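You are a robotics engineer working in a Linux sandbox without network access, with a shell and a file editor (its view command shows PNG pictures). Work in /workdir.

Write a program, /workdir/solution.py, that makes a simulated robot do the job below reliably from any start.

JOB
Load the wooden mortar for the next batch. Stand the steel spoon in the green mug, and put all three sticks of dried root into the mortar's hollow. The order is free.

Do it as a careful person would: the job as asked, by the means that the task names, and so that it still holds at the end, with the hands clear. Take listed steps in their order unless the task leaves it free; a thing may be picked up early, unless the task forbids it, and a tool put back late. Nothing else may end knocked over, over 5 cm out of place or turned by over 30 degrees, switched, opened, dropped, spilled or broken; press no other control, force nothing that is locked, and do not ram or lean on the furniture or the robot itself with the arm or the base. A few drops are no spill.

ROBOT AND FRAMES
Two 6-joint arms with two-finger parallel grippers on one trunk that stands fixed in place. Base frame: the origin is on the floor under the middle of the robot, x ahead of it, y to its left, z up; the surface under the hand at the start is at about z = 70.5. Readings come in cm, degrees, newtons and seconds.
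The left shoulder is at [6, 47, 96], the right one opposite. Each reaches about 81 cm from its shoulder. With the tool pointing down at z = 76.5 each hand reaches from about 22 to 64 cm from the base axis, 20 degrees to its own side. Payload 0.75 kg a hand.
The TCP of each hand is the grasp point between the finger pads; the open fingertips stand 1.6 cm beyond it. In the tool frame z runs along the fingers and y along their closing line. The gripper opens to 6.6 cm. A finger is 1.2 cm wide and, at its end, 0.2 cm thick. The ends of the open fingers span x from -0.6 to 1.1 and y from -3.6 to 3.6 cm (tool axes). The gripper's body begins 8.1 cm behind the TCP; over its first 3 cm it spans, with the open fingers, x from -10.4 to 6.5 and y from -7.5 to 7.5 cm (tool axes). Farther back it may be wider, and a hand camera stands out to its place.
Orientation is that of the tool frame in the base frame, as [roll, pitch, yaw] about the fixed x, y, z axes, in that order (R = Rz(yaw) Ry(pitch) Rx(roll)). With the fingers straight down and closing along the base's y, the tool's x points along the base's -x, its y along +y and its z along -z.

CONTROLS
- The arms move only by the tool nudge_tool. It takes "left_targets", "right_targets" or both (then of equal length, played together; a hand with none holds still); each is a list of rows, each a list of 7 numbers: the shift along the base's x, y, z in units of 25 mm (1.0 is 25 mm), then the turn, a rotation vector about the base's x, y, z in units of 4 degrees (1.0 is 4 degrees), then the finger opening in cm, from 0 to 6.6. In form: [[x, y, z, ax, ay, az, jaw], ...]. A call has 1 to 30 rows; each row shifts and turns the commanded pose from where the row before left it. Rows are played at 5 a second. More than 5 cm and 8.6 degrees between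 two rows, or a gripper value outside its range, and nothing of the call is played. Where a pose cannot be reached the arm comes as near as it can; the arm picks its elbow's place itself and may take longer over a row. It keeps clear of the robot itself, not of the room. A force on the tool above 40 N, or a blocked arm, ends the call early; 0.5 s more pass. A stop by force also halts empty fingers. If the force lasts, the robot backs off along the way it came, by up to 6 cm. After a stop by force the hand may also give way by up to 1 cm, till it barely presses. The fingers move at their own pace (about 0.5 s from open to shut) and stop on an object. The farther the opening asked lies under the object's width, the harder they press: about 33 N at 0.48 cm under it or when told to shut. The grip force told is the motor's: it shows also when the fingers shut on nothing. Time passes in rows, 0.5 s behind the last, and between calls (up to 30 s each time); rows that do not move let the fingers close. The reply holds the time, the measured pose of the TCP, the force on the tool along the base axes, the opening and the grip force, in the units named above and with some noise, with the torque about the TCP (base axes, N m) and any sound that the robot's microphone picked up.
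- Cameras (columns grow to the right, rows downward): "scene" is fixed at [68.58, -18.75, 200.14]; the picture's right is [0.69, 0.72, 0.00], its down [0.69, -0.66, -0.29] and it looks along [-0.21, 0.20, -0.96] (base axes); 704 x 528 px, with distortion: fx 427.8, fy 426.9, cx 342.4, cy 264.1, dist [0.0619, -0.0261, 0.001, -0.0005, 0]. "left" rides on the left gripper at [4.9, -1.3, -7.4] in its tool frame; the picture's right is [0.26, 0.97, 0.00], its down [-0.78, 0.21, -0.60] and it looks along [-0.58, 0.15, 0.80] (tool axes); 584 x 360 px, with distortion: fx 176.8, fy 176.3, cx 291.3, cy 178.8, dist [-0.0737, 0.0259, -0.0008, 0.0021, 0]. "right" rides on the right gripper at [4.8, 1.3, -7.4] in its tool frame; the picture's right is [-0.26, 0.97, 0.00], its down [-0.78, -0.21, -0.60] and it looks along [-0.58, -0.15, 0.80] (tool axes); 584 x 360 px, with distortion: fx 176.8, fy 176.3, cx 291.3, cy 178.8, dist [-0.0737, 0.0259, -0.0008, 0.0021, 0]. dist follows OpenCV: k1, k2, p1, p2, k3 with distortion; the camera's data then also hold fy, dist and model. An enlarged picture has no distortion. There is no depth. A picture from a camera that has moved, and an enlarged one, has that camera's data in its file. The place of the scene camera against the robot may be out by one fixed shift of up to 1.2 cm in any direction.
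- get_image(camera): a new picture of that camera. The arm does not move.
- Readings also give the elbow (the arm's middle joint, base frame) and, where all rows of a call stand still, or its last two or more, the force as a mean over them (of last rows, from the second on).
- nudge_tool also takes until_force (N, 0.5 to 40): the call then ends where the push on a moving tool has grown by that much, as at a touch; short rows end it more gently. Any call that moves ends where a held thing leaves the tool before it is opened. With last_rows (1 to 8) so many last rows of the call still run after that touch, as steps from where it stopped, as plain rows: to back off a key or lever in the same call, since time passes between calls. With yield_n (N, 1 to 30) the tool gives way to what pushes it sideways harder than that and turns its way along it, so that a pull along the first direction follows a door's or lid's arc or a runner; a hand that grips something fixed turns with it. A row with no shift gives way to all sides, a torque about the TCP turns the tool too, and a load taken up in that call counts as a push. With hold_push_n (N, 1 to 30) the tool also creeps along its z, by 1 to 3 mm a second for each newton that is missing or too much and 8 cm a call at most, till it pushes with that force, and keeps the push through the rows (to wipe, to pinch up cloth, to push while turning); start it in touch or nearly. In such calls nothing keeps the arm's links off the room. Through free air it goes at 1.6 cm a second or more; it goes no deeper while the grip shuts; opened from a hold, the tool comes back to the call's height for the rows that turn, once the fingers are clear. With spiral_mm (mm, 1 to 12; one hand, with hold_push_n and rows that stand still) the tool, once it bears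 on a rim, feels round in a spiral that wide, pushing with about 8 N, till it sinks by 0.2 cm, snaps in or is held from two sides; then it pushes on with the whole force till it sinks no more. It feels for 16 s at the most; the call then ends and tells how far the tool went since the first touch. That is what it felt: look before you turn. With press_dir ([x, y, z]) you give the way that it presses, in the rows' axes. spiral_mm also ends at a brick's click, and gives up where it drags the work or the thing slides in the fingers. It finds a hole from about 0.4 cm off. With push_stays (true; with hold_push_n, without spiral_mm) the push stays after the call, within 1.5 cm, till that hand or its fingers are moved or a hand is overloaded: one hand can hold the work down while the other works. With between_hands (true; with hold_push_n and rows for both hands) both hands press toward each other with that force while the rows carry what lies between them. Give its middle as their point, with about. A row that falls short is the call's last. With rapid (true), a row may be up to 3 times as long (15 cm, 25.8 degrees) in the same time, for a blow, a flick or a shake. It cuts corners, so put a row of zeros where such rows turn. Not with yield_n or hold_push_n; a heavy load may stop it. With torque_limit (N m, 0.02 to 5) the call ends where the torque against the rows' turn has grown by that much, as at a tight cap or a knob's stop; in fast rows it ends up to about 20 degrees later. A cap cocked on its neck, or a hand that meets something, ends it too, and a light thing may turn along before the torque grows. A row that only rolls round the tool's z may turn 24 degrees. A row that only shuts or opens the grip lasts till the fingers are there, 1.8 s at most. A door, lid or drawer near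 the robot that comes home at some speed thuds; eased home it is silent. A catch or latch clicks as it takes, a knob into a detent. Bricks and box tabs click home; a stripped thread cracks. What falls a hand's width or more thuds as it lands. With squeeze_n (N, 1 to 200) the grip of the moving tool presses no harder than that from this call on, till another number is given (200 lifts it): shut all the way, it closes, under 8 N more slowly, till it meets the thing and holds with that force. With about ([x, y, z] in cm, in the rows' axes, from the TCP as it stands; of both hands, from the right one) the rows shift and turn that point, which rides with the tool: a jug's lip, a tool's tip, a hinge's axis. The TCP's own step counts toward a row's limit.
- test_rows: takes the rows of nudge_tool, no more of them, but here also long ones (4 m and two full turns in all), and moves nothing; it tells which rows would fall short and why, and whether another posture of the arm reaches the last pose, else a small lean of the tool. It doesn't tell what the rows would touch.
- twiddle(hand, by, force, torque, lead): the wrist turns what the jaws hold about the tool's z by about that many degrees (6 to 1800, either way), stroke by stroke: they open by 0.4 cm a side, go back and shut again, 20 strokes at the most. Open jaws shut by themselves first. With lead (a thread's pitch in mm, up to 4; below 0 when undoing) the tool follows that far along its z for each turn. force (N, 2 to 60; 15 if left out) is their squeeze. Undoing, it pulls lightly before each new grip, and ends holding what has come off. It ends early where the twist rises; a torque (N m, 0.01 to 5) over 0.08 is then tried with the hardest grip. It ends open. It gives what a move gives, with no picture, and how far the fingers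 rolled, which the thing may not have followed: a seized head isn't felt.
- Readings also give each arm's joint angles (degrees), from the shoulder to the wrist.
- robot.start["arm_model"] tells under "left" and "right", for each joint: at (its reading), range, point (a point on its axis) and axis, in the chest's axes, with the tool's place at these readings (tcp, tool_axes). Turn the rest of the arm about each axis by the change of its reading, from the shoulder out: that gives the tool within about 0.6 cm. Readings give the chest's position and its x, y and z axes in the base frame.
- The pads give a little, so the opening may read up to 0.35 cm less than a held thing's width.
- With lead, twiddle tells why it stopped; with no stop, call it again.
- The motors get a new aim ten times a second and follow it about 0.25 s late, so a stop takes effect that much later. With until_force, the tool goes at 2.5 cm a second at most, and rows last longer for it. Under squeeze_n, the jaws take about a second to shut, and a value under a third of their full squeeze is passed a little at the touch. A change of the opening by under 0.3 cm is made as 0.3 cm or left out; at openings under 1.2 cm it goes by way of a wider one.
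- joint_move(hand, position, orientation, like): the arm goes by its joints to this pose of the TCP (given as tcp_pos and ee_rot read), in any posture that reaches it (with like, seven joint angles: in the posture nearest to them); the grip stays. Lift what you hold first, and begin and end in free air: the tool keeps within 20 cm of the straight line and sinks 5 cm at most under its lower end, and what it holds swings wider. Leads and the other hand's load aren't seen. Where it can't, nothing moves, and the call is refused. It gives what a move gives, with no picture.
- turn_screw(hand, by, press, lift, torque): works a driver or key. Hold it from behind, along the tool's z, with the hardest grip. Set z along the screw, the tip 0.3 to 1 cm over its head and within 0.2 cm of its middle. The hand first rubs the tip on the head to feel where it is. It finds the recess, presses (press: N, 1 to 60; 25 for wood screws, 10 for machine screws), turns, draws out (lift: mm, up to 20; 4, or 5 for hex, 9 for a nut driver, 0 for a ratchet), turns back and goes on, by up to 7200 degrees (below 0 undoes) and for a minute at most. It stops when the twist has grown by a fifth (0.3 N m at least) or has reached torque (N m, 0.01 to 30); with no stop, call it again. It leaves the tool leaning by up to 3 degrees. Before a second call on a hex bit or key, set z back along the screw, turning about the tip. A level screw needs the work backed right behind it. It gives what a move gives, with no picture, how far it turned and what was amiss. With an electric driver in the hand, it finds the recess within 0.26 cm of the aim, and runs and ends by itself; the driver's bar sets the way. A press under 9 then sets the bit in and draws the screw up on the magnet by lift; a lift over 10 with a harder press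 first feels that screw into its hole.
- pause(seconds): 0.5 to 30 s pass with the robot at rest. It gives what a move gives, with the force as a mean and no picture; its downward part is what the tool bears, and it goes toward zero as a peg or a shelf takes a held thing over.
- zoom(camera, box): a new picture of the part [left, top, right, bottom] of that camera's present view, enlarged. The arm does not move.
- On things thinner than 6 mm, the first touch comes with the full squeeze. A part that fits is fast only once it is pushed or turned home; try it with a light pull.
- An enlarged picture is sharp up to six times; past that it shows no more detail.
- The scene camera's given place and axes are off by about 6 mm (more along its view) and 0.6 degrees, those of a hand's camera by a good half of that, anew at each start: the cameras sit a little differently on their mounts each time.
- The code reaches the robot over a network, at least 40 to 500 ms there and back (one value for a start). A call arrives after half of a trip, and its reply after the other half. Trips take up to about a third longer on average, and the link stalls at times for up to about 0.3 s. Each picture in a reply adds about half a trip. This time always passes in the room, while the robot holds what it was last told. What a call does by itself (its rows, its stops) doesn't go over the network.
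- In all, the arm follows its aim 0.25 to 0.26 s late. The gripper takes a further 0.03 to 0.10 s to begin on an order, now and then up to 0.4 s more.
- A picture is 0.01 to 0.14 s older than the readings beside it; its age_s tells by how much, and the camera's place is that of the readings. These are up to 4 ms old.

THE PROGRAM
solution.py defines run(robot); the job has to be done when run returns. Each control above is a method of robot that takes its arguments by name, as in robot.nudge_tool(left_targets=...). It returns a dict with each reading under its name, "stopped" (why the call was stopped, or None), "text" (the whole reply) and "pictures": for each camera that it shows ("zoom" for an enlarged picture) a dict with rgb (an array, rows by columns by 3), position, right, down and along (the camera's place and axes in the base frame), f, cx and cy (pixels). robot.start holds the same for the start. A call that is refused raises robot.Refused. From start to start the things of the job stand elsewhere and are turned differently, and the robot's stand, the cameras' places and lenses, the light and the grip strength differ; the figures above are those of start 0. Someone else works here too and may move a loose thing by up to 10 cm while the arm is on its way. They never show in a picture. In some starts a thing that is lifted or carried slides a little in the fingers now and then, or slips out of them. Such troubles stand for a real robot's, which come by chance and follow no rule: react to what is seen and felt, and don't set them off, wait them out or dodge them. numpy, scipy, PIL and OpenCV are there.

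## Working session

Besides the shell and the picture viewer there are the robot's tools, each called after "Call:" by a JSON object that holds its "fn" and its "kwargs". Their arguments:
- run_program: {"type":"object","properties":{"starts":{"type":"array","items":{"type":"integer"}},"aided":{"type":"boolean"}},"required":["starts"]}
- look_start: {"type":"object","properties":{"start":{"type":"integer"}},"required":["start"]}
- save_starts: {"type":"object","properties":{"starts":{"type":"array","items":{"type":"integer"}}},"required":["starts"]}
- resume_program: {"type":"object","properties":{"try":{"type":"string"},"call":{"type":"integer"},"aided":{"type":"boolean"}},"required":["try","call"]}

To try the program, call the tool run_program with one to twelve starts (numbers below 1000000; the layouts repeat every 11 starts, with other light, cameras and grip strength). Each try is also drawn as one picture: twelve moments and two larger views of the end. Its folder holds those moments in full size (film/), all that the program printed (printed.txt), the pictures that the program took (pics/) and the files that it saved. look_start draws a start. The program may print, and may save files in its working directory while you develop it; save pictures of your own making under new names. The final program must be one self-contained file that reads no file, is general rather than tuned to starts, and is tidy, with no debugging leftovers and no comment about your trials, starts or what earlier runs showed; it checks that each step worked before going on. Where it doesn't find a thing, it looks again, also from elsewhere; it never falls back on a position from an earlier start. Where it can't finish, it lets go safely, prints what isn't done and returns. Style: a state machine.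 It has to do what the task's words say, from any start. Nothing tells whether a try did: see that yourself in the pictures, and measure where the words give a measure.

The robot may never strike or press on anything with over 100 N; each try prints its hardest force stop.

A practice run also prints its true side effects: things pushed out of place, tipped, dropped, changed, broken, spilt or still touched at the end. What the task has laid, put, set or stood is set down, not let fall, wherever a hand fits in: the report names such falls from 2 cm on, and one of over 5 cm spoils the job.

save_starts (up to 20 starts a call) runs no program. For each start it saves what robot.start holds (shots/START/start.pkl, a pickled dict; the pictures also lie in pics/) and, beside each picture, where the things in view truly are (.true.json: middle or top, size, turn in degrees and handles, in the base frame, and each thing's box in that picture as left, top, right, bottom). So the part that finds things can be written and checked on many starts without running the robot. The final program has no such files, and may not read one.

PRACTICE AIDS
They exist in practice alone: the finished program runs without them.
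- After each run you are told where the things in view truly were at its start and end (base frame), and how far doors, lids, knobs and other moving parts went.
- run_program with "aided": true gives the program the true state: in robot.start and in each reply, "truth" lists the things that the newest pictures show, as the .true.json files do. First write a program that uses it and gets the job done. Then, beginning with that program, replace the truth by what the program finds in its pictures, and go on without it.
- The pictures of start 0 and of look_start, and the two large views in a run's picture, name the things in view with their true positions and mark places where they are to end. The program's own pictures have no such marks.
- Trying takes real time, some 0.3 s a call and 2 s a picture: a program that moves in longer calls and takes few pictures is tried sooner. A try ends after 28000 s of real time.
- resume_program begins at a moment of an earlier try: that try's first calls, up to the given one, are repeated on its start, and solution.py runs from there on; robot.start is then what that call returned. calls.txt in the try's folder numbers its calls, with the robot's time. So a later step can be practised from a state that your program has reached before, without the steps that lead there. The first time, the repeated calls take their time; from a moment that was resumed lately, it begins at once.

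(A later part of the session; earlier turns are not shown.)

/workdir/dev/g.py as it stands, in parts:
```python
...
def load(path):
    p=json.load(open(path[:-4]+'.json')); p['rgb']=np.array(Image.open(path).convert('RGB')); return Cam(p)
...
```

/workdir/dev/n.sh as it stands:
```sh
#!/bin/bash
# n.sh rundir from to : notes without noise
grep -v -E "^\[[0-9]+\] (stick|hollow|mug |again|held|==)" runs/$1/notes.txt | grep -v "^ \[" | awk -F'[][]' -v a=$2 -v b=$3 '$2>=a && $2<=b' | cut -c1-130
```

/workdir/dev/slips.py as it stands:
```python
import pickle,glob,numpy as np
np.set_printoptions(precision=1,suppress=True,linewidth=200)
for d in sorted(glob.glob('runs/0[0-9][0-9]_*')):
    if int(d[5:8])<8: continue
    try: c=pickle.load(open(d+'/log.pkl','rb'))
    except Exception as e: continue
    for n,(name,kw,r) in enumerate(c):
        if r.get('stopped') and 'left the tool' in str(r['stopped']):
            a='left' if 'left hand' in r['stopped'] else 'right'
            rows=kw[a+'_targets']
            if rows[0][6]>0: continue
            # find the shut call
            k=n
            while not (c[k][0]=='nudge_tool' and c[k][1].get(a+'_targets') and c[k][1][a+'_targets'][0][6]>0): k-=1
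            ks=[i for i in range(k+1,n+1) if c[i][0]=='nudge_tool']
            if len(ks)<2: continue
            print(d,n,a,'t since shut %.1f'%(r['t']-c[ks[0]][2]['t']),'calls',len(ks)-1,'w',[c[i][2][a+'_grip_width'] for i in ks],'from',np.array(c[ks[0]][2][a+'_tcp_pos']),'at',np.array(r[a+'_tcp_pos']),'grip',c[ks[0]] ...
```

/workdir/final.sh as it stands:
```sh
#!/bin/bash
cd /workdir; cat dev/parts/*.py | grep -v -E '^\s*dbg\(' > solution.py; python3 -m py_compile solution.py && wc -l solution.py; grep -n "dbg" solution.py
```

Call:
{"fn": "run_program", "kwargs": {"starts": [88,89,90,91,92,93,94,95,96,97,98], "aided": true}}

```text
start 88: the program ran to its end; ended at 298 s after 179 calls; force stops 0; side effects: none; picture: runs/026_start88/film.png
truly, at the start (base frame, cm): steel spoon middle [42.7, -24.2, 83.8], turned -102.0 degrees; mug middle [40.3, -49.7, 75.2], turned -86.0 degrees; phone stand middle [77.0, 61.4, 89.5], turned 22.0 degrees; stick of dried root middle [28.7, 18.5, 71.6], turned -77.0 degrees; wooden mortar middle [35.5, -13.0, 76.7], turned -102.0 degrees; stick of dried root middle [42.1, 19.0, 71.7], turned -90.0 degrees; stick of dried root middle [38.3, 44.4, 71.6], turned -150.0 degrees
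truly, at the end (base frame, cm): steel spoon middle [41.7, -45.7, 78.8], turned -120.0 degrees; mug middle [40.3, -49.7, 75.2], turned -86.0 degrees; phone stand middle [77.0, 61.4, 89.5], turned 22.0 degrees; stick of dried root middle [37.4, -10.6, 78.0], turned 121.0 degrees; wooden mortar middle [35.5, -13.0, 76.7], turned -102.0 degrees; stick of dried root middle [34.0, -11.4, 78.0], turned -68.0 degrees; stick of dried root middle [35.4, -13.3, 75.9], turned -133.0 degrees; blue pail middle [63.3, 40.3, 80.4], turned -90.0 degrees; white dosing cup middle [68.2, 36.4, 74.1], turned -90.0 degrees
truly, parts that move: bristles of the flat brush turns from -45 (shut) to 45 (open) degrees: 1.3 at the start, 1.3 to 1.3 on the way, 1.3 at the end; upper pole of the phone stand slides from 0 (shut) to 200 (open) mm: -0 at the start, -0 to -0 on the way, -0 at the end; left leg of the small tripod turns from 0 (shut) to 40 (open) degrees: 0 at the start, 0 to 0 on the way, 0 at the end
grasp: stopped in row 4 (right hand): the held thing left the tool; the commanded pose is now the measured one
Done.

start 89: the program ran to its end; ended at 359 s after 180 calls; force stops 0; side effects: none; picture: runs/026_start89/film.png
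truly, at the start (base frame, cm): steel spoon middle [43.3, -22.1, 83.8], turned -133.0 degrees; mug middle [38.7, -42.8, 75.2], turned -103.0 degrees; phone stand middle [83.9, 78.5, 89.5], turned -5.0 degrees; stick of dried root middle [37.6, 25.9, 71.6], turned 129.0 degrees; wooden mortar middle [42.9, -8.7, 76.7], turned -133.0 degrees; stick of dried root middle [47.3, 28.2, 71.7], turned 61.0 degrees; stick of dried root middle [39.3, 36.9, 71.6], turned -179.0 degrees
truly, at the end (base frame, cm): steel spoon middle [37.7, -38.8, 78.7], turned -61.0 degrees; mug middle [38.7, -42.8, 75.2], turned -103.0 degrees; phone stand middle [83.9, 78.5, 89.5], turned -5.0 degrees; stick of dried root middle [44.4, -5.9, 78.0], turned -45.0 degrees; wooden mortar middle [42.9, -8.7, 76.7], turned -133.0 degrees; stick of dried root middle [41.6, -7.9, 77.9], turned -51.0 degrees; stick of dried root middle [42.9, -8.8, 75.9], turned -133.0 degrees; blue pail middle [68.3, 45.3, 80.4], turned -90.0 degrees; white dosing cup middle [73.2, 41.4, 74.1], turned -90.0 degrees
truly, parts that move: bristles of the flat brush turns from -45 (shut) to 45 (open) degrees: 1.3 at the start, 1.3 to 1.3 on the way, 1.3 at the end
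grasp: stopped in row 4 (left hand): the held thing left the tool; the commanded pose is now the measured one
Done.

start 90: the program ran to its end; ended at 226 s after 125 calls; force stops 0; side effects: none; picture: runs/026_start90/film.png
truly, at the start (base frame, cm): steel spoon middle [33.5, -1.2, 83.8], turned 179.0 degrees; mug middle [41.6, -32.3, 75.2], turned 52.0 degrees; phone stand middle [78.2, 72.7, 89.5], turned -19.0 degrees; stick of dried root middle [32.5, 36.8, 71.6], turned 175.0 degrees; wooden mortar middle [43.1, 8.1, 76.7], turned 179.0 degrees; stick of dried root middle [35.8, 25.3, 71.7], turned -168.0 degrees; stick of dried root middle [44.0, 47.2, 71.6], turned 86.0 degrees; blue pail middle [63.3, 45.3, 80.4], turned -90.0 degrees
truly, at the end (base frame, cm): steel spoon middle [40.0, -31.0, 78.8], turned -73.0 degrees; mug middle [41.6, -32.3, 75.2], turned 52.0 degrees; phone stand middle [78.2, 72.7, 89.5], turned -19.0 degrees; stick of dried root middle [43.8, 9.2, 76.6], turned 144.0 degrees; wooden mortar middle [43.1, 8.1, 76.7], turned 179.0 degrees; stick of dried root middle [42.1, 4.0, 77.9], turned 174.0 degrees; stick of dried root middle [42.2, 7.3, 76.0], turned -37.0 degrees; blue pail middle [63.3, 45.3, 80.4], turned -90.0 degrees; white dosing cup middle [68.2, 41.4, 74.1], turned -90.0 degrees
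truly, parts that move: bristles of the flat brush turns from -45 (shut) to 45 (open) degrees: 1.3 at the start, 1.3 to 1.3 on the way, 1.3 at the end
Done.

start 91: the program ran to its end; ended at 473 s after 255 calls; force stops 1, the hardest at 40 N; side effects: none; picture: runs/026_start91/film.png
truly, at the start (base frame, cm): steel spoon middle [51.1, 5.6, 83.8], turned 16.0 degrees; mug middle [41.3, -31.9, 75.2], turned -87.0 degrees; phone stand middle [94.8, 66.8, 89.5], turned 39.0 degrees; stick of dried root middle [44.1, 26.3, 71.6], turned -70.0 degrees; wooden mortar middle [44.4, -6.0, 76.7], turned 16.0 degrees; stick of dried root middle [50.8, 19.5, 71.7], turned 85.0 degrees; stick of dried root middle [44.7, 40.5, 71.6], turned -96.0 degrees
truly, at the end (base frame, cm): steel spoon middle [43.5, -31.5, 78.7], turned 146.0 degrees; mug middle [41.3, -31.9, 75.2], turned -87.0 degrees; phone stand middle [94.8, 66.8, 89.5], turned 39.0 degrees; stick of dried root middle [45.9, -4.0, 76.7], turned -48.0 degrees; wooden mortar middle [44.4, -6.0, 76.7], turned 16.0 degrees; stick of dried root middle [43.5, -5.1, 78.2], turned 132.0 degrees; stick of dried root middle [43.8, -6.1, 75.9], turned -46.0 degrees; blue pail middle [73.3, 40.3, 80.4], turned -90.0 degrees
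truly, parts that move: bristles of the flat brush turns from -45 (shut) to 45 (open) degrees: 1.3 at the start, 1.3 to 1.3 on the way, 1.3 at the end
grasp: the fingers have missed the spoon
grasp: stopped in row 4 (left hand): the held thing left the tool; the commanded pose is now the measured one
grasp: stopped in row 5 (left hand): the held thing left the tool; the commanded pose is now the measured one
Done.

start 92: the program ran to its end; ended at 208 s after 127 calls; force stops 1, the hardest at 40 N; side effects: none; picture: runs/026_start92/film.png
truly, at the start (base frame, cm): steel spoon middle [51.3, -16.4, 83.8], turned -80.0 degrees; mug middle [46.6, -43.5, 75.2], turned 62.0 degrees; phone stand middle [81.0, 73.0, 89.5], turned -10.0 degrees; stick of dried root middle [38.8, 26.5, 71.6], turned 29.0 degrees; wooden mortar middle [40.4, -8.6, 76.7], turned -80.0 degrees; stick of dried root middle [47.1, 24.0, 71.7], turned -90.0 degrees; stick of dried root middle [43.3, 42.1, 71.6], turned 104.0 degrees
truly, at the end (base frame, cm): steel spoon middle [46.5, -48.3, 79.2], turned 101.0 degrees; mug middle [46.6, -43.5, 75.2], turned 62.0 degrees; phone stand middle [81.0, 73.0, 89.5], turned -10.0 degrees; stick of dried root middle [42.6, -6.9, 76.8], turned -55.0 degrees; wooden mortar middle [40.4, -8.6, 76.7], turned -80.0 degrees; stick of dried root middle [37.4, -8.5, 77.4], turned -68.0 degrees; stick of dried root middle [40.1, -8.6, 76.1], turned 122.0 degrees; blue pail middle [68.3, 45.3, 80.4], turned -90.0 degrees; white dosing cup middle [73.2, 41.4, 74.1], turned -90.0 degrees
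truly, parts that move: bristles of the flat brush turns from -45 (shut) to 45 (open) degrees: 1.3 at the start, 1.3 to 1.3 on the way, 1.3 at the end
Done.

start 93: the program ran to its end; ended at 384 s after 220 calls; force stops 0; side effects: none; picture: runs/026_start93/film.png
truly, at the start (base frame, cm): steel spoon middle [49.8, -13.6, 83.8], turned -8.0 degrees; mug middle [44.9, -51.3, 75.2], turned -141.0 degrees; phone stand middle [83.3, 66.4, 89.5], turned -21.0 degrees; stick of dried root middle [39.1, 14.6, 71.6], turned -53.0 degrees; wooden mortar middle [39.0, -21.4, 76.7], turned -9.0 degrees; stick of dried root middle [50.3, 14.1, 71.7], turned 89.0 degrees; stick of dried root middle [46.5, 27.3, 71.6], turned 70.0 degrees
truly, at the end (base frame, cm): steel spoon middle [46.1, -52.9, 78.8], turned 92.0 degrees; mug middle [44.9, -51.3, 75.2], turned -141.0 degrees; phone stand middle [83.3, 66.4, 89.5], turned -21.0 degrees; stick of dried root middle [37.4, -19.7, 76.7], turned 35.0 degrees; wooden mortar middle [39.0, -21.4, 76.7], turned -9.0 degrees; stick of dried root middle [40.6, -23.7, 77.2], turned 40.0 degrees; stick of dried root middle [39.0, -21.8, 76.1], turned -141.0 degrees; blue pail middle [68.3, 35.3, 80.4], turned -90.0 degrees; white dosing cup middle [73.2, 31.4, 74.1], turned -90.0 degrees
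truly, parts that move: bristles of the flat brush turns from -45 (shut) to 45 (open) degrees: 1.3 at the start, 1.3 to 1.3 on the way, 1.3 at the end
grasp: stopped in row 4 (right hand): the held thing left the tool; the commanded pose is now the measured one
Done.

start 94: the program ran to its end; ended at 439 s after 217 calls; force stops 0; side effects: none; picture: runs/026_start94/film.png
truly, at the start (base frame, cm): steel spoon middle [53.7, -18.8, 83.8], turned -85.0 degrees; mug middle [45.0, -37.6, 75.2], turned 7.0 degrees; phone stand middle [95.2, 63.9, 89.5], turned 139.0 degrees; stick of dried root middle [36.6, 14.0, 71.6], turned -10.0 degrees; wooden mortar middle [43.6, -10.1, 76.7], turned -85.0 degrees; stick of dried root middle [47.0, 14.0, 71.7], turned -90.0 degrees; stick of dried root middle [35.7, 33.7, 71.6], turned 78.0 degrees
truly, at the end (base frame, cm): steel spoon middle [42.6, -35.2, 78.8], turned -77.0 degrees; mug middle [45.0, -37.6, 75.2], turned 7.0 degrees; phone stand middle [95.2, 63.9, 89.5], turned 139.0 degrees; stick of dried root middle [40.4, -8.3, 77.1], turned -129.0 degrees; wooden mortar middle [43.6, -10.1, 76.7], turned -85.0 degrees; stick of dried root middle [45.7, -11.3, 76.5], turned -124.0 degrees; stick of dried root middle [42.7, -9.7, 76.1], turned 50.0 degrees; blue pail middle [68.3, 35.3, 80.4], turned -90.0 degrees; white dosing cup middle [73.2, 31.4, 74.1], turned -90.0 degrees
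truly, parts that move: bristles of the flat brush turns from -45 (shut) to 45 (open) degrees: 1.3 at the start, 1.3 to 1.3 on the way, 1.3 at the end; right leg of the small tripod turns from 0 (shut) to 40 (open) degrees: -0 at the start, -0 to -0 on the way, -0 at the end; left leg of the small tripod turns from 0 (shut) to 40 (open) degrees: 0 at the start, 0 to 0 on the way, 0 at the end
grasp: stopped in row 5 (left hand): the held thing left the tool; the commanded pose is now the measured one
Done.

start 95: the program ran to its end; ended at 473 s after 284 calls; force stops 0; side effects: none; picture: runs/026_start95/film.png
truly, at the start (base frame, cm): steel spoon middle [38.9, -20.9, 83.8], turned -159.0 degrees; mug middle [46.2, -43.8, 75.2], turned -22.0 degrees; phone stand middle [88.8, 55.1, 89.5], turned -83.0 degrees; stick of dried root middle [35.0, 21.5, 71.6], turned 136.0 degrees; wooden mortar middle [44.5, -8.8, 76.7], turned -159.0 degrees; stick of dried root middle [47.9, 21.4, 71.7], turned 122.0 degrees; stick of dried root middle [40.2, 37.7, 71.6], turned 102.0 degrees
truly, at the end (base frame, cm): steel spoon middle [44.5, -45.8, 78.8], turned 88.0 degrees; mug middle [46.2, -43.8, 75.2], turned -22.0 degrees; phone stand middle [88.8, 55.1, 89.5], turned -83.0 degrees; stick of dried root middle [46.0, -12.0, 77.0], turned 47.0 degrees; wooden mortar middle [44.5, -8.8, 76.7], turned -159.0 degrees; stick of dried root middle [42.7, -7.4, 76.5], turned 51.0 degrees; stick of dried root middle [44.7, -9.5, 76.1], turned 50.0 degrees; blue pail middle [68.3, 40.3, 80.4], turned -90.0 degrees; white dosing cup middle [73.2, 36.4, 74.1], turned -90.0 degrees
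truly, parts that move: bristles of the flat brush turns from -45 (shut) to 45 (open) degrees: 1.3 at the start, 1.3 to 1.3 on the way, 1.3 at the end
carry: stopped in row 1 (right hand): the held thing left the tool; the commanded pose is now the measured one
carry: stopped in row 1 (right hand): the held thing left the tool; the commanded pose is now the measured one
carry: stopped in row 9 (right hand): the held thing left the tool; the commanded pose is now the measured one
Done.

start 96: the program ran to its end; ended at 306 s after 174 calls; force stops 0; side effects: none; picture: runs/026_start96/film.png
truly, at the start (base frame, cm): steel spoon middle [51.1, -3.5, 83.8], turned -5.0 degrees; mug middle [45.0, -38.4, 75.2], turned 84.0 degrees; phone stand middle [81.8, 81.5, 89.5], turned -80.0 degrees; stick of dried root middle [37.1, 19.2, 71.6], turned 69.0 degrees; wooden mortar middle [40.9, -12.1, 76.7], turned -5.0 degrees; stick of dried root middle [46.5, 25.8, 71.7], turned -140.0 degrees; stick of dried root middle [43.0, 40.9, 71.6], turned -105.0 degrees
truly, at the end (base frame, cm): steel spoon middle [43.9, -37.0, 79.2], turned -79.0 degrees; mug middle [45.0, -38.4, 75.2], turned 84.0 degrees; phone stand middle [81.8, 81.5, 89.5], turned -80.0 degrees; stick of dried root middle [42.5, -10.4, 78.4], turned 95.0 degrees; wooden mortar middle [40.9, -12.1, 76.7], turned -5.0 degrees; stick of dried root middle [42.3, -13.4, 76.4], turned 48.0 degrees; stick of dried root middle [39.8, -11.2, 76.0], turned 50.0 degrees; blue pail middle [68.3, 45.3, 80.4], turned -90.0 degrees; white dosing cup middle [73.2, 41.4, 74.1], turned -90.0 degrees
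truly, parts that move: bristles of the flat brush turns from -45 (shut) to 45 (open) degrees: 1.3 at the start, 1.3 to 1.3 on the way, 1.3 at the end
Done.

start 97: the program ran to its end; ended at 331 s after 180 calls; force stops 0; side effects: none; picture: runs/026_start97/film.png
truly, at the start (base frame, cm): steel spoon middle [34.6, -19.0, 83.8], turned -173.0 degrees; mug middle [37.6, -43.2, 75.2], turned -93.0 degrees; phone stand middle [76.9, 64.0, 89.5], turned 70.0 degrees; stick of dried root middle [39.1, 27.8, 71.6], turned 36.0 degrees; wooden mortar middle [43.0, -8.6, 76.7], turned -173.0 degrees; stick of dried root middle [47.1, 19.0, 71.7], turned -90.0 degrees; stick of dried root middle [48.9, 34.9, 71.6], turned -86.0 degrees
truly, at the end (base frame, cm): steel spoon middle [38.3, -44.0, 78.8], turned 102.0 degrees; mug middle [37.6, -43.2, 75.2], turned -93.0 degrees; phone stand middle [76.9, 64.0, 89.5], turned 70.0 degrees; stick of dried root middle [42.1, -7.5, 77.8], turned 94.0 degrees; wooden mortar middle [43.0, -8.6, 76.7], turned -173.0 degrees; stick of dried root middle [46.1, -6.9, 77.7], turned -66.0 degrees; stick of dried root middle [42.8, -8.7, 75.9], turned -126.0 degrees; blue pail middle [68.3, 40.3, 80.4], turned -90.0 degrees; white dosing cup middle [73.2, 36.4, 74.1], turned -90.0 degrees
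truly, parts that move: bristles of the flat brush turns from -45 (shut) to 45 (open) degrees: 1.3 at the start, 1.3 to 1.3 on the way, 1.3 at the end
grasp: stopped in row 4 (right hand): the held thing left the tool; the commanded pose is now the measured one
Done.

start 98: the program ran to its end; ended at 220 s after 129 calls; force stops 0; side effects: none; picture: runs/026_start98/film.png
truly, at the start (base frame, cm): steel spoon middle [44.2, -14.2, 83.8], turned -88.0 degrees; mug middle [34.3, -44.0, 75.2], turned -65.0 degrees; phone stand middle [88.2, 56.9, 89.5], turned -143.0 degrees; stick of dried root middle [30.0, 23.2, 71.6], turned 63.0 degrees; wooden mortar middle [34.5, -5.1, 76.7], turned -88.0 degrees; stick of dried root middle [44.1, 25.0, 71.7], turned -75.0 degrees; stick of dried root middle [38.6, 33.3, 71.6], turned 1.0 degrees
truly, at the end (base frame, cm): steel spoon middle [33.7, -45.1, 78.7], turned 94.0 degrees; mug middle [34.3, -44.0, 75.2], turned -65.0 degrees; phone stand middle [88.2, 56.9, 89.5], turned -143.0 degrees; stick of dried root middle [33.1, -5.6, 76.5], turned 135.0 degrees; wooden mortar middle [34.5, -5.1, 76.7], turned -88.0 degrees; stick of dried root middle [37.6, -3.2, 77.8], turned 133.0 degrees; stick of dried root middle [35.6, -4.0, 76.1], turned -43.0 degrees; blue pail middle [63.3, 45.3, 80.4], turned -90.0 degrees; white dosing cup middle [68.2, 41.4, 74.1], turned -90.0 degrees
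truly, parts that move: bristles of the flat brush turns from -45 (shut) to 45 (open) degrees: 1.3 at the start, 1.3 to 1.3 on the way, 1.3 at the end
Done.
```

```bash
cd /workdir && python3 - <<'EOF'
import pickle
for s in (91,92):
    c=pickle.load(open(f'runs/026_start{s}/log.pkl','rb'))
    for n,(name,kw,r) in enumerate(c):
        if r.get('stopped'): print(s,n,r['stopped'][:80])
EOF
dev/n.sh 026_start91 21 34 | cut -c1-120; python3 dev/slips.py | grep 026_ | cut -c1-170
```

```text
91 69 stopped in row 1 (right hand): the force on the tool passed its limit at 40 N (t
91 110 stopped in row 4 (left hand): the held thing left the tool; the commanded pose i
91 183 stopped in row 5 (left hand): the held thing left the tool; the commanded pose i
92 31 stopped in row 2 (right hand): the force on the tool passed its limit at 40 N (t
[21] leaning [0.12 0.15 0.08 0.09]
[21] leaning [0.16 0.13 0.18 0.15]
[21] spoon 83.0 [0.6  0.68 0.58 0.37 0.35 0.36 0.52 0.56 0.56]
[21] plan spoon [51.76  5.55 83.88] right False 1.4272689192073342 [ 0.53  0.33 -0.78] None
[22] travel left [-0.29  0.01 -0.26] [ 0.32  0.42 -0.26] 6.6
[22] viewpoint 0.5709131459394272 [45.1   5.97 94.26] [ 0.53  0.33 -0.78]
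[24] travel right [0.27 0.38 0.65] [ 2.6  -0.27  0.79] 6.6
[25] seen [ 0.64 -0.54 -0.17] [1.03 2.82 0.07]
[26] travel right [ 0.08 -0.09  0.53] [ 0.3  -0.44  0.08] 6.6
[27] seen [-0.28 -0.09  0.17] [1.03 0.08 0.79]
[28] straight right [ 0.03  0.02 -0.03] [ 0.16  0.18 -0.22] F [15.2 21.3 -4.1] 3.6
[29] straight right [-0.02  0.14 -0.81] [-0.71  0.16 -0.22] F [1.8 5.3 6.7] 3.6
[30] straight right [-0.07  0.26  0.19] [ 0.32 -0.16  0.4 ] F [-12.8 -19.    1.6] 3.6
[32] width 0.0 [6.1 8.9 6.9] [-0.19  0.09 -0.29]
[32] TROUBLE the fingers have missed the spoon
runs/026_start88 31 right t since shut 2.0 calls 1 w [0.76, 0.0] from [ 42.7 -22.6  84.6] at [ 42.7 -22.6  88. ] grip 33.0
runs/026_start89 53 left t since shut 2.2 calls 1 w [2.95, 0.0] from [40.2 37.  72.8] at [40.1 37.1 76.6] grip 27.8
runs/026_start91 110 left t since shut 2.4 calls 1 w [3.13, 0.0] from [44.4 39.2 72.3] at [44.2 39.1 76.1] grip 23.1
runs/026_start91 183 left t since shut 2.3 calls 1 w [3.03, 0.0] from [51.2 19.6 72.8] at [50.8 19.8 75.7] grip 23.5
runs/026_start93 153 right t since shut 2.1 calls 1 w [2.82, 0.0] from [ 25.9 -12.8  84.9] at [ 26.  -12.7  88.9] grip 33.0
runs/026_start94 53 left t since shut 2.5 calls 1 w [2.99, 0.0] from [35.9 33.2 72.2] at [35.8 33.4 76.1] grip 30.9
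runs/026_start95 70 right t since shut 2.5 calls 2 w [3.0, 3.14, 0.0] from [29.  -7.  84.8] at [29.  -6.9 88.4] grip 33.5
runs/026_start95 106 right t since shut 2.6 calls 2 w [3.04, 3.14, 0.0] from [28.5 -6.2 84.8] at [28.4 -6.  88.6] grip 32.7
runs/026_start95 142 right t since shut 4.5 calls 2 w [3.0, 3.0, 0.0] from [27.6 -5.7 84.7] at [31.5 -4.2 88.1] grip 33.0
runs/026_start97 31 right t since shut 2.2 calls 1 w [0.78, 0.0] from [ 37.4 -18.8  84.8] at [ 37.2 -18.8  88.3] grip 32.5
```

```bash
cd /workdir && dev/n.sh 026_start91 58 74 | grep -v "leaning\|spoon 8\|hollow" | cut -c1-120; dev/n.sh 026_start92 26 34 | cut -c1-120; python3 - <<'EOF'
import pickle,numpy as np
for s,rng in ((91,range(27,34)),(91,range(65,73)),(92,range(27,35))):
  c=pickle.load(open(f'/workdir/runs/026_start{s}/log.pkl','rb')); print('--',s)
  for n in rng:
    name,kw,r=c[n]
    if name=='nudge_tool': print(n,len(kw['right_targets']),np.round(np.sum(kw['right_targets'],0)[:3]*2.5,2),kw['right_targets'][-1][6],r['right_tcp_pos'],r['right_grip_width'],r['right_ft_force'])
    elif r.get('truth'): print(n,[ (t['centre'],t['yaw'],t['tilt'],t.get('foot_top_z')) for t in r['truth'] if 'spoon' in t['name']])
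EOF
```

```text
[59] plan spoon [52.    5.17 83.83] right False 1.7961882472041295 [ 0.53  0.35 -0.78] None
[60] travel left [-0.21  0.07 -0.21] [ 0.23  0.24 -0.37] 6.6
[60] viewpoint 1.1059104503844275 [49.52  2.17 98.56] [ 0.53  0.35 -0.78]
[62] travel right [0.27 0.3  0.51] [ 2.83 -0.71  1.01] 6.6
[63] seen [ 0.57 -0.53  0.  ] [160.    51.55   5.14]
[64] travel right [-0.06  0.12  0.05] [-0.14  0.08 -0.08] 6.6
[65] seen [0.12 0.04 0.  ] [ 3.7   1.24 -0.71]
[66] straight right [0.15 0.03 0.37] [ 0.35 -0.19  0.07] F [ 6.2 10.9  4. ] 3.6
[67] straight right [ 0.05  0.03 -0.68] [-0.31  0.22 -0.13] F [3.9 6.3 6.3] 3.6
[68] straight right [0.08 0.07 0.17] [ 0.23 -0.16 -0.16] F [-18.4 -24.5   3.6] 3.6
[71] width 0.17 [ -8.1 -13.9   6.3] [-0.23  0.36 -0.11]
[72] straight right [ 0.32 -0.33  1.47] [ 0.7  -0.47 -0.14] F [-2.2 -4.8 -8.3] 0.17
[73] straight right [-0.11 -0.21  0.  ] [-0.09 -0.34  0.28] F [ -1.4  -2.7 -10.3] 0.17
[74] travel right [-0.02 -0.21 -1.27] [ 2.02  1.32 -0.72] 0.17
[26] seen [-0.06  0.    0.03] [ 0.52 -2.71  0.2 ]
[27] straight right [0.09 0.05 0.33] [ 0.16 -0.23 -0.1 ] F [14.2 12.8  0.1] 3.6
[28] straight right [-0.01 -0.01 -0.53] [-0.02  0.35  0.13] F [-0.6 -0.6  6.7] 3.6
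[29] straight right [-0.07 -0.07 -0.54] [-0.14  0.43 -0.09] F [-6.9 -3.8 11.7] 3.6
[30] straight right [-0.21 -0.17 -0.56] [-0.51  0.77 -0.25] F [-5.7 -4.  15. ] 3.6
[33] width 0.81 [12.  11.5  6.9] [-0.17 -0.14 -0.59]
[34] straight right [0.19 0.09 0.97] [ 0.42 -0.86  0.38] F [-0.6 -0.7 -9.5] 0.81
[34] goal False [ 45.97 -46.24  82.94] [ 0.14 -0.87 -0.48]
[34] viewpoint 1.34241823878662 [ 40.12 -50.87  90.46] [-0.14  0.22 -0.97]
-- 91
27 [([51.1, 5.6, 83.8], 16.0, 17, [82.4, 85.3])]
28 2 [-0.1  -0.3  -1.09] 3.6 [46.1, 2.63, 86.87] 3.6 [15.2, 21.3, -4.1]
29 4 [-0.15 -0.27 -4.22] 3.6 [46.17, 2.5, 85.45] 3.6 [1.8, 5.3, 6.7]
30 1 [-0.05  0.49 -0.39] 3.6 [46.22, 2.37, 84.46] 3.6 [-12.8, -19.0, 1.6]
31 3 [-0.18 -0.21 -0.79] 1.5 [46.33, 2.53, 84.51] 1.5 [2.6, 4.4, 6.6]
32 3 [0. 0. 0.] 0.0 [46.36, 2.53, 84.55] 0.0 [6.1, 8.9, 6.9]
33 [([51.3, 5.2, 83.7], 17.0, 17, [82.1, 85.3])]
-- 91
65 [([51.3, 5.2, 83.7], 18.0, 17, [82.1, 85.3])]
66 2 [ 0.09 -0.15 -2.08] 3.6 [48.57, 2.98, 86.2] 3.6 [6.2, 10.9, 4.0]
67 4 [ 0.18 -0.04 -1.82] 3.6 [48.69, 2.97, 85.05] 3.6 [3.9, 6.3, 6.3]
68 1 [ 0.13  0.23 -0.26] 3.6 [48.65, 2.92, 84.2] 3.6 [-18.4, -24.5, 3.6]
69 1 [-0.03  0.14 -0.07] 1.5 [48.96, 2.42, 84.22] 2.58 [-5.0, -6.5, 0.5]
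70 4 [-0.62  0.36 -1.35] 1.5 [49.08, 2.2, 84.21] 1.77 [5.3, 3.0, 15.0]
71 3 [0. 0. 0.] 0.0 [48.96, 2.64, 84.37] 0.17 [-8.1, -13.9, 6.3]
72 5 [0.27 0.42 6.45] 0.0 [48.6, 3.0, 86.89] 0.17 [-2.2, -4.8, -8.3]
-- 92
27 2 [ 0.05  0.32 -0.62] 3.6 [50.42, -13.7, 86.51] 3.6 [14.2, 12.8, 0.1]
28 4 [-0.11 -0.11 -3.04] 3.6 [50.5, -13.63, 85.17] 3.6 [-0.6, -0.6, 6.7]
29 1 [ 0.2  -0.06 -0.39] 3.6 [50.56, -13.57, 85.18] 3.6 [-6.9, -3.8, 11.7]
30 1 [ 0.05  0.03 -0.38] 3.6 [50.7, -13.47, 85.2] 3.6 [-5.7, -4.0, 15.0]
31 3 [-0.2  -0.26 -0.72] 1.5 [50.77, -13.39, 84.98] 2.19 [-5.2, -4.7, -1.5]
32 2 [-0.3  -0.16 -0.87] 1.5 [50.69, -13.48, 84.87] 1.47 [11.6, 11.5, 6.7]
33 3 [0. 0. 0.] 0.0 [50.66, -13.49, 84.82] 0.81 [12.0, 11.5, 6.9]
34 5 [0.47 0.14 5.74] 0.0 [50.49, -13.59, 87.85] 0.81 [-0.6, -0.7, -9.5]
```

```bash
cd /workdir && python3 - <<'EOF'
import glob,re,collections
R=collections.defaultdict(list)
for d in sorted(glob.glob('runs/0[12][0-9]_*')):
    if int(d[5:8])<17: continue
    s=int(d.split('start')[1]); L=open(d+'/notes.txt').read().split('\n')
    w=next((l for l in L if '] width' in l),None)
    if w: R[s%11].append((d[6:8]+'_%d'%s,float(w.split('width')[1].split()[0]),float(w.rstrip(']').split()[-1].strip('['))))
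for k in sorted(R): print(k,' '.join('%s:%.2f(%.1f)'%x for x in R[k]))
EOF
```

```text
0 19_44:0.78(-0.2) 20_77:0.76(-0.2) 21_77:0.75(-0.2) 22_77:0.76(-0.3) 24_77:0.77(-0.2) 25_66:0.77(-0.3) 26_88:0.76(-0.2)
1 17_56:0.78(-0.2) 17_67:0.78(-0.1) 18_56:0.17(-0.0) 19_45:0.76(-0.1) 20_78:0.78(-0.3) 21_78:0.78(-0.3) 22_78:0.78(-0.3) 23_78:0.78(-0.2) 24_78:0.78(-0.2) 25_67:0.78(-0.1) 26_89:0.76(-0.1)
2 19_46:0.74(-0.0) 20_79:0.74(-0.1) 21_79:0.78(-0.1) 22_79:0.74(-0.1) 23_79:0.74(-0.2) 24_79:0.74(-0.2) 25_68:0.74(-0.3) 26_90:0.77(-0.1)
3 19_47:0.74(-0.3) 20_80:0.74(-0.1) 21_80:0.99(-0.2) 22_80:1.02(0.1) 25_69:1.01(-0.2) 26_91:0.00(-0.3)
4 17_48:0.79(-0.4) 18_48:0.16(0.0) 20_81:0.79(-0.5) 22_81:0.79(-0.5) 23_81:0.79(-0.5) 24_81:0.79(-0.6) 25_70:0.78(-0.5) 26_92:0.81(-0.6)
5 17_60:0.75(-0.2) 18_60:0.14(-0.2) 19_49:0.77(-0.1) 20_82:0.78(-0.2) 21_82:0.78(-0.1) 22_82:0.78(-0.1) 25_71:0.79(-0.2) 26_93:0.77(-0.2)
6 17_61:0.77(-0.3) 18_61:0.73(0.1) 19_50:0.75(-0.3) 20_83:0.75(-0.4) 22_83:0.75(-0.4) 24_83:0.75(-0.4) 26_94:0.76(-0.3)
7 19_51:0.77(-0.2) 20_84:0.78(-0.4) 21_84:0.77(-0.3) 22_84:0.77(-0.3) 23_84:0.77(-0.3) 24_84:0.77(-0.3) 26_95:0.76(-0.3)
8 17_41:0.79(-0.3) 18_41:0.77(-0.0) 19_52:0.82(-0.2) 20_85:0.72(-0.3) 22_85:0.72(-0.3) 23_85:0.76(-0.2) 26_96:0.78(-0.3)
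9 19_53:0.86(-0.5) 20_75:0.76(-0.0) 22_75:0.76(-0.1) 24_75:0.76(0.1) 25_64:0.78(-0.1) 26_97:0.78(-0.1)
10 17_65:0.80(-0.3) 18_65:0.17(-0.0) 19_54:0.74(-0.3) 20_76:0.78(-0.3) 22_76:0.78(-0.4) 23_76:0.78(-0.4) 24_76:0.78(-0.3) 25_65:0.80(-0.4) 26_98:0.78(-0.3)
```

```bash
cd /workdir && rm -rf dev/parts_v12 && cp -r dev/parts dev/parts_v12 && ./final.sh && md5sum solution.py
```

```text
1680 solution.py
```

Call:
{"fn": "run_program", "kwargs": {"starts": [100,101,102,103,104,105,106,107,108,109,110]}}

```text
start 100: the program ran to its end; ended at 318 s after 151 calls; force stops 0; side effects: none; picture: runs/027_start100/film.png
truly, at the start (base frame, cm): steel spoon middle [43.3, -22.1, 83.8], turned -133.0 degrees; mug middle [38.7, -42.8, 75.2], turned -103.0 degrees; phone stand middle [83.9, 78.5, 89.5], turned -5.0 degrees; stick of dried root middle [37.6, 25.9, 71.6], turned 129.0 degrees; wooden mortar middle [42.9, -8.7, 76.7], turned -133.0 degrees; stick of dried root middle [47.3, 28.2, 71.7], turned 61.0 degrees; stick of dried root middle [39.3, 36.9, 71.6], turned -179.0 degrees
truly, at the end (base frame, cm): steel spoon middle [38.6, -43.6, 78.7], turned 82.0 degrees; mug middle [38.7, -42.8, 75.2], turned -103.0 degrees; phone stand middle [83.9, 78.5, 89.5], turned -5.0 degrees; stick of dried root middle [46.1, -6.4, 77.8], turned -67.0 degrees; wooden mortar middle [42.9, -8.7, 76.7], turned -133.0 degrees; stick of dried root middle [42.2, -7.5, 77.9], turned -56.0 degrees; stick of dried root middle [42.8, -9.0, 75.9], turned -131.0 degrees; blue pail middle [68.3, 45.3, 80.4], turned -90.0 degrees; white dosing cup middle [73.2, 41.4, 74.1], turned -90.0 degrees
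truly, parts that move: bristles of the flat brush turns from -45 (shut) to 45 (open) degrees: 1.3 at the start, 1.3 to 1.3 on the way, 1.3 at the end
Done.

start 101: the program ran to its end; ended at 201 s after 126 calls; force stops 0; side effects: none; picture: runs/027_start101/film.png
truly, at the start (base frame, cm): steel spoon middle [33.5, -1.2, 83.8], turned 179.0 degrees; mug middle [41.6, -32.3, 75.2], turned 52.0 degrees; phone stand middle [78.2, 72.7, 89.5], turned -19.0 degrees; stick of dried root middle [32.5, 36.8, 71.6], turned 175.0 degrees; wooden mortar middle [43.1, 8.1, 76.7], turned 179.0 degrees; stick of dried root middle [35.8, 25.3, 71.7], turned -168.0 degrees; stick of dried root middle [44.0, 47.2, 71.6], turned 86.0 degrees; blue pail middle [63.3, 45.3, 80.4], turned -90.0 degrees
truly, at the end (base frame, cm): steel spoon middle [40.0, -31.0, 78.8], turned -74.0 degrees; mug middle [41.6, -32.3, 75.2], turned 52.0 degrees; phone stand middle [78.2, 72.7, 89.5], turned -19.0 degrees; stick of dried root middle [44.1, 9.9, 76.9], turned 137.0 degrees; wooden mortar middle [43.1, 8.1, 76.7], turned 179.0 degrees; stick of dried root middle [41.2, 4.6, 77.7], turned 159.0 degrees; stick of dried root middle [42.0, 7.3, 76.0], turned -40.0 degrees; blue pail middle [63.3, 45.3, 80.4], turned -90.0 degrees; white dosing cup middle [68.2, 41.4, 74.1], turned -90.0 degrees
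truly, parts that move: bristles of the flat brush turns from -45 (shut) to 45 (open) degrees: 1.3 at the start, 1.3 to 1.3 on the way, 1.3 at the end
Done.

start 102: the program ran to its end; ended at 216 s after 125 calls; force stops 0; side effects: none; picture: runs/027_start102/film.png
truly, at the start (base frame, cm): steel spoon middle [51.1, 5.6, 83.8], turned 16.0 degrees; mug middle [41.3, -31.9, 75.2], turned -87.0 degrees; phone stand middle [94.8, 66.8, 89.5], turned 39.0 degrees; stick of dried root middle [44.1, 26.3, 71.6], turned -70.0 degrees; wooden mortar middle [44.4, -6.0, 76.7], turned 16.0 degrees; stick of dried root middle [50.8, 19.5, 71.7], turned 85.0 degrees; stick of dried root middle [44.7, 40.5, 71.6], turned -96.0 degrees
truly, at the end (base frame, cm): steel spoon middle [42.4, -27.7, 78.7], turned -120.0 degrees; mug middle [41.3, -31.9, 75.2], turned -87.0 degrees; phone stand middle [94.8, 66.8, 89.5], turned 39.0 degrees; stick of dried root middle [46.4, -4.4, 76.7], turned -41.0 degrees; wooden mortar middle [44.4, -6.0, 76.7], turned 16.0 degrees; stick of dried root middle [42.8, -4.3, 78.1], turned 134.0 degrees; stick of dried root middle [43.9, -6.2, 76.0], turned 147.0 degrees; blue pail middle [73.3, 40.3, 80.4], turned -90.0 degrees
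truly, parts that move: bristles of the flat brush turns from -45 (shut) to 45 (open) degrees: 1.3 at the start, 1.3 to 1.3 on the way, 1.3 at the end
Done.

start 103: the program ran to its end; ended at 259 s after 126 calls; force stops 0; side effects: stick of dried root was let fall 2 cm into its place; picture: runs/027_start103/film.png
truly, at the start (base frame, cm): steel spoon middle [51.3, -16.4, 83.8], turned -80.0 degrees; mug middle [46.6, -43.5, 75.2], turned 62.0 degrees; phone stand middle [81.0, 73.0, 89.5], turned -10.0 degrees; stick of dried root middle [38.8, 26.5, 71.6], turned 29.0 degrees; wooden mortar middle [40.4, -8.6, 76.7], turned -80.0 degrees; stick of dried root middle [47.1, 24.0, 71.7], turned -90.0 degrees; stick of dried root middle [43.3, 42.1, 71.6], turned 104.0 degrees
truly, at the end (base frame, cm): steel spoon middle [46.5, -48.3, 79.3], turned 100.0 degrees; mug middle [46.6, -43.5, 75.2], turned 62.0 degrees; phone stand middle [81.0, 73.0, 89.5], turned -10.0 degrees; stick of dried root middle [41.9, -6.3, 77.1], turned 127.0 degrees; wooden mortar middle [40.4, -8.6, 76.7], turned -80.0 degrees; stick of dried root middle [37.4, -9.0, 76.8], turned -59.0 degrees; stick of dried root middle [39.9, -8.0, 76.1], turned 123.0 degrees; blue pail middle [68.3, 45.3, 80.4], turned -90.0 degrees; white dosing cup middle [73.2, 41.4, 74.1], turned -90.0 degrees
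truly, parts that move: bristles of the flat brush turns from -45 (shut) to 45 (open) degrees: 1.3 at the start, 1.3 to 1.3 on the way, 1.3 at the end
Done.

start 104: the program ran to its end; ended at 374 s after 179 calls; force stops 0; side effects: none; picture: runs/027_start104/film.png
truly, at the start (base frame, cm): steel spoon middle [49.8, -13.5, 83.8], turned -8.0 degrees; mug middle [44.9, -51.3, 75.2], turned -141.0 degrees; phone stand middle [83.3, 66.4, 89.5], turned -21.0 degrees; stick of dried root middle [39.1, 14.6, 71.6], turned -53.0 degrees; wooden mortar middle [39.0, -21.4, 76.7], turned -9.0 degrees; stick of dried root middle [50.2, 14.1, 71.7], turned 89.0 degrees; stick of dried root middle [46.5, 27.3, 71.6], turned 70.0 degrees
truly, at the end (base frame, cm): steel spoon middle [46.7, -47.6, 78.8], turned -99.0 degrees; mug middle [44.9, -51.3, 75.2], turned -141.0 degrees; phone stand middle [83.3, 66.4, 89.5], turned -21.0 degrees; stick of dried root middle [38.1, -18.6, 76.8], turned 30.0 degrees; wooden mortar middle [39.0, -21.4, 76.7], turned -9.0 degrees; stick of dried root middle [40.7, -23.6, 77.2], turned 43.0 degrees; stick of dried root middle [39.0, -21.6, 76.0], turned -141.0 degrees; blue pail middle [68.3, 35.3, 80.4], turned -90.0 degrees; white dosing cup middle [73.2, 31.4, 74.1], turned -90.0 degrees
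truly, parts that move: bristles of the flat brush turns from -45 (shut) to 45 (open) degrees: 1.3 at the start, 1.3 to 1.3 on the way, 1.3 at the end
Done.

start 105: the program ran to its end; ended at 319 s after 180 calls; force stops 0; side effects: none; picture: runs/027_start105/film.png
truly, at the start (base frame, cm): steel spoon middle [53.7, -18.8, 83.8], turned -85.0 degrees; mug middle [45.0, -37.6, 75.2], turned 7.0 degrees; phone stand middle [95.2, 63.9, 89.5], turned 139.0 degrees; stick of dried root middle [36.6, 14.0, 71.6], turned -10.0 degrees; wooden mortar middle [43.6, -10.1, 76.7], turned -85.0 degrees; stick of dried root middle [47.1, 14.0, 71.7], turned -90.0 degrees; stick of dried root middle [35.7, 33.7, 71.6], turned 78.0 degrees
truly, at the end (base frame, cm): steel spoon middle [42.9, -35.2, 78.8], turned -80.0 degrees; mug middle [45.0, -37.6, 75.2], turned 7.0 degrees; phone stand middle [95.2, 63.9, 89.5], turned 139.0 degrees; stick of dried root middle [45.3, -11.7, 76.7], turned -131.0 degrees; wooden mortar middle [43.6, -10.1, 76.7], turned -85.0 degrees; stick of dried root middle [41.1, -8.7, 77.3], turned -123.0 degrees; stick of dried root middle [43.5, -10.1, 75.9], turned 50.0 degrees; blue pail middle [68.3, 35.3, 80.4], turned -90.0 degrees; white dosing cup middle [73.2, 31.4, 74.1], turned -90.0 degrees
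truly, parts that move: bristles of the flat brush turns from -45 (shut) to 45 (open) degrees: 1.3 at the start, 1.3 to 1.3 on the way, 1.3 at the end; right leg of the small tripod turns from 0 (shut) to 40 (open) degrees: -0 at the start, -0 to -0 on the way, -0 at the end
Done.

start 106: the program ran to its end; ended at 303 s after 144 calls; force stops 0; side effects: none; picture: runs/027_start106/film.png
truly, at the start (base frame, cm): steel spoon middle [38.9, -20.9, 83.8], turned -159.0 degrees; mug middle [46.2, -43.8, 75.2], turned -22.0 degrees; phone stand middle [88.8, 55.1, 89.5], turned -83.0 degrees; stick of dried root middle [35.0, 21.5, 71.6], turned 136.0 degrees; wooden mortar middle [44.5, -8.8, 76.7], turned -159.0 degrees; stick of dried root middle [47.9, 21.4, 71.7], turned 122.0 degrees; stick of dried root middle [40.2, 37.7, 71.6], turned 102.0 degrees
truly, at the end (base frame, cm): steel spoon middle [44.4, -45.8, 78.8], turned 92.0 degrees; mug middle [46.2, -43.8, 75.2], turned -22.0 degrees; phone stand middle [88.8, 55.1, 89.5], turned -83.0 degrees; stick of dried root middle [44.2, -7.7, 77.9], turned -71.0 degrees; wooden mortar middle [44.5, -8.8, 76.7], turned -159.0 degrees; stick of dried root middle [41.0, -8.6, 78.1], turned 109.0 degrees; stick of dried root middle [44.3, -9.2, 75.9], turned 51.0 degrees; blue pail middle [68.3, 40.3, 80.4], turned -90.0 degrees; white dosing cup middle [73.2, 36.4, 74.1], turned -90.0 degrees
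truly, parts that move: bristles of the flat brush turns from -45 (shut) to 45 (open) degrees: 1.3 at the start, 1.3 to 1.3 on the way, 1.3 at the end
Done.

start 107: the program ran to its end; ended at 332 s after 182 calls; force stops 0; side effects: none; picture: runs/027_start107/film.png
truly, at the start (base frame, cm): steel spoon middle [51.1, -3.5, 83.8], turned -5.0 degrees; mug middle [45.0, -38.4, 75.2], turned 84.0 degrees; phone stand middle [81.8, 81.5, 89.5], turned -80.0 degrees; stick of dried root middle [37.1, 19.2, 71.6], turned 69.0 degrees; wooden mortar middle [40.9, -12.1, 76.7], turned -5.0 degrees; stick of dried root middle [46.5, 25.8, 71.7], turned -140.0 degrees; stick of dried root middle [43.0, 40.9, 71.6], turned -105.0 degrees
truly, at the end (base frame, cm): steel spoon middle [44.2, -37.6, 78.7], turned -78.0 degrees; mug middle [45.0, -38.4, 75.2], turned 84.0 degrees; phone stand middle [81.8, 81.5, 89.5], turned -80.0 degrees; stick of dried root middle [38.4, -9.8, 77.0], turned -131.0 degrees; wooden mortar middle [40.9, -12.1, 76.7], turned -5.0 degrees; stick of dried root middle [42.8, -13.8, 76.2], turned -134.0 degrees; stick of dried root middle [40.5, -12.0, 76.0], turned 48.0 degrees; blue pail middle [68.3, 45.3, 80.4], turned -90.0 degrees; white dosing cup middle [73.2, 41.4, 74.1], turned -90.0 degrees
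truly, parts that move: bristles of the flat brush turns from -45 (shut) to 45 (open) degrees: 1.3 at the start, 1.3 to 1.3 on the way, 1.3 at the end
Done.

start 108: the program ran to its end; ended at 270 s after 149 calls; force stops 0; side effects: none; picture: runs/027_start108/film.png
truly, at the start (base frame, cm): steel spoon middle [34.6, -19.0, 83.8], turned -173.0 degrees; mug middle [37.6, -43.2, 75.2], turned -93.0 degrees; phone stand middle [76.9, 64.0, 89.5], turned 70.0 degrees; stick of dried root middle [39.1, 27.8, 71.6], turned 36.0 degrees; wooden mortar middle [43.0, -8.6, 76.7], turned -173.0 degrees; stick of dried root middle [47.0, 19.0, 71.7], turned -90.0 degrees; stick of dried root middle [48.9, 34.9, 71.6], turned -86.0 degrees
truly, at the end (base frame, cm): steel spoon middle [38.1, -44.7, 79.3], turned 100.0 degrees; mug middle [37.6, -43.2, 75.2], turned -93.0 degrees; phone stand middle [76.9, 64.0, 89.5], turned 70.0 degrees; stick of dried root middle [44.5, -7.8, 77.5], turned 101.0 degrees; wooden mortar middle [43.0, -8.6, 76.7], turned -173.0 degrees; stick of dried root middle [39.9, -8.0, 77.9], turned -90.0 degrees; stick of dried root middle [42.3, -8.2, 75.9], turned -122.0 degrees; blue pail middle [68.3, 40.3, 80.4], turned -90.0 degrees; white dosing cup middle [73.2, 36.4, 74.1], turned -90.0 degrees
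truly, parts that move: bristles of the flat brush turns from -45 (shut) to 45 (open) degrees: 1.3 at the start, 1.3 to 1.3 on the way, 1.3 at the end
Done.

start 109: the program ran to its end; ended at 192 s after 121 calls; force stops 0; side effects: none; picture: runs/027_start109/film.png
truly, at the start (base frame, cm): steel spoon middle [44.2, -14.2, 83.8], turned -88.0 degrees; mug middle [34.3, -44.0, 75.2], turned -65.0 degrees; phone stand middle [88.2, 56.9, 89.5], turned -143.0 degrees; stick of dried root middle [30.0, 23.2, 71.6], turned 63.0 degrees; wooden mortar middle [34.5, -5.1, 76.7], turned -88.0 degrees; stick of dried root middle [44.1, 25.0, 71.7], turned -75.0 degrees; stick of dried root middle [38.6, 33.3, 71.6], turned 1.0 degrees
truly, at the end (base frame, cm): steel spoon middle [33.5, -45.1, 78.8], turned 87.0 degrees; mug middle [34.3, -44.0, 75.2], turned -65.0 degrees; phone stand middle [88.2, 56.9, 89.5], turned -143.0 degrees; stick of dried root middle [35.7, -4.5, 78.3], turned 152.0 degrees; wooden mortar middle [34.5, -5.1, 76.7], turned -88.0 degrees; stick of dried root middle [33.9, -6.0, 76.2], turned -43.0 degrees; stick of dried root middle [35.4, -3.7, 76.1], turned -37.0 degrees; blue pail middle [63.3, 45.3, 80.4], turned -90.0 degrees; white dosing cup middle [68.2, 41.4, 74.1], turned -90.0 degrees
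truly, parts that move: bristles of the flat brush turns from -45 (shut) to 45 (open) degrees: 1.3 at the start, 1.3 to 1.3 on the way, 1.3 at the end
Done.

start 110: the program ran to its end; ended at 244 s after 144 calls; force stops 0; side effects: none; picture: runs/027_start110/film.png
truly, at the start (base frame, cm): steel spoon middle [42.7, -24.2, 83.8], turned -102.0 degrees; mug middle [40.3, -49.7, 75.2], turned -86.0 degrees; phone stand middle [77.0, 61.4, 89.5], turned 22.0 degrees; stick of dried root middle [28.7, 18.5, 71.6], turned -77.0 degrees; wooden mortar middle [35.5, -13.0, 76.7], turned -102.0 degrees; stick of dried root middle [42.0, 19.0, 71.7], turned -90.0 degrees; stick of dried root middle [38.3, 44.4, 71.6], turned -150.0 degrees; blue pail middle [63.3, 40.3, 80.4], turned -90.0 degrees
truly, at the end (base frame, cm): steel spoon middle [42.5, -49.3, 78.7], turned 149.0 degrees; mug middle [40.3, -49.7, 75.2], turned -86.0 degrees; phone stand middle [77.0, 61.4, 89.5], turned 22.0 degrees; stick of dried root middle [32.1, -12.4, 78.4], turned -72.0 degrees; wooden mortar middle [35.5, -13.0, 76.7], turned -102.0 degrees; stick of dried root middle [35.1, -11.7, 77.8], turned -68.0 degrees; stick of dried root middle [36.2, -13.7, 76.0], turned -132.0 degrees; blue pail middle [63.3, 40.3, 80.4], turned -90.0 degrees; white dosing cup middle [68.2, 36.4, 74.1], turned -90.0 degrees
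truly, parts that move: bristles of the flat brush turns from -45 (shut) to 45 (open) degrees: 1.3 at the start, 1.3 to 1.3 on the way, 1.3 at the end; upper pole of the phone stand slides from 0 (shut) to 200 (open) mm: -0 at the start, -0 to -0 on the way, -0 at the end
Done.
```

```bash
cd /workdir && ls runs/027_start103 runs/027_start103/film | head -40 | tr '\n' ' '; cat > dev/ends.py <<'EOF'
import sys,glob,cv2,numpy as np
ims=[]
for d in sorted(glob.glob(f'/workdir/runs/{sys.argv[1]}_*')):
    f=cv2.imread(d+'/film.png'); a=f[780:960,170:400]; b=f[600:800,740:1080]
    im=np.hstack([a,cv2.resize(b,(306,180),interpolation=cv2.INTER_AREA)]).copy(); cv2.putText(im,d.split('start')[1],(4,22),0,0.8,(255,255,255),2); ims.append(im)
ims+=[ims[0]*0]*(-len(ims)%3)
cv2.imwrite('/workdir/v/a.png',np.vstack([np.hstack(ims[i:i+3]) for i in range(0,len(ims),3)]))
EOF
python3 dev/ends.py 027
```

```text
runs/027_start103: calls.txt film film.png pics printed.txt solution.py  runs/027_start103/film: 00_0s.png 01_19s.png 02_45s.png 03_66s.png 04_86s.png 05_102s.png 06_121s.png 07_139s.png 08_168s.png 09_207s.png 10_231s.png 11_259s.png 
```

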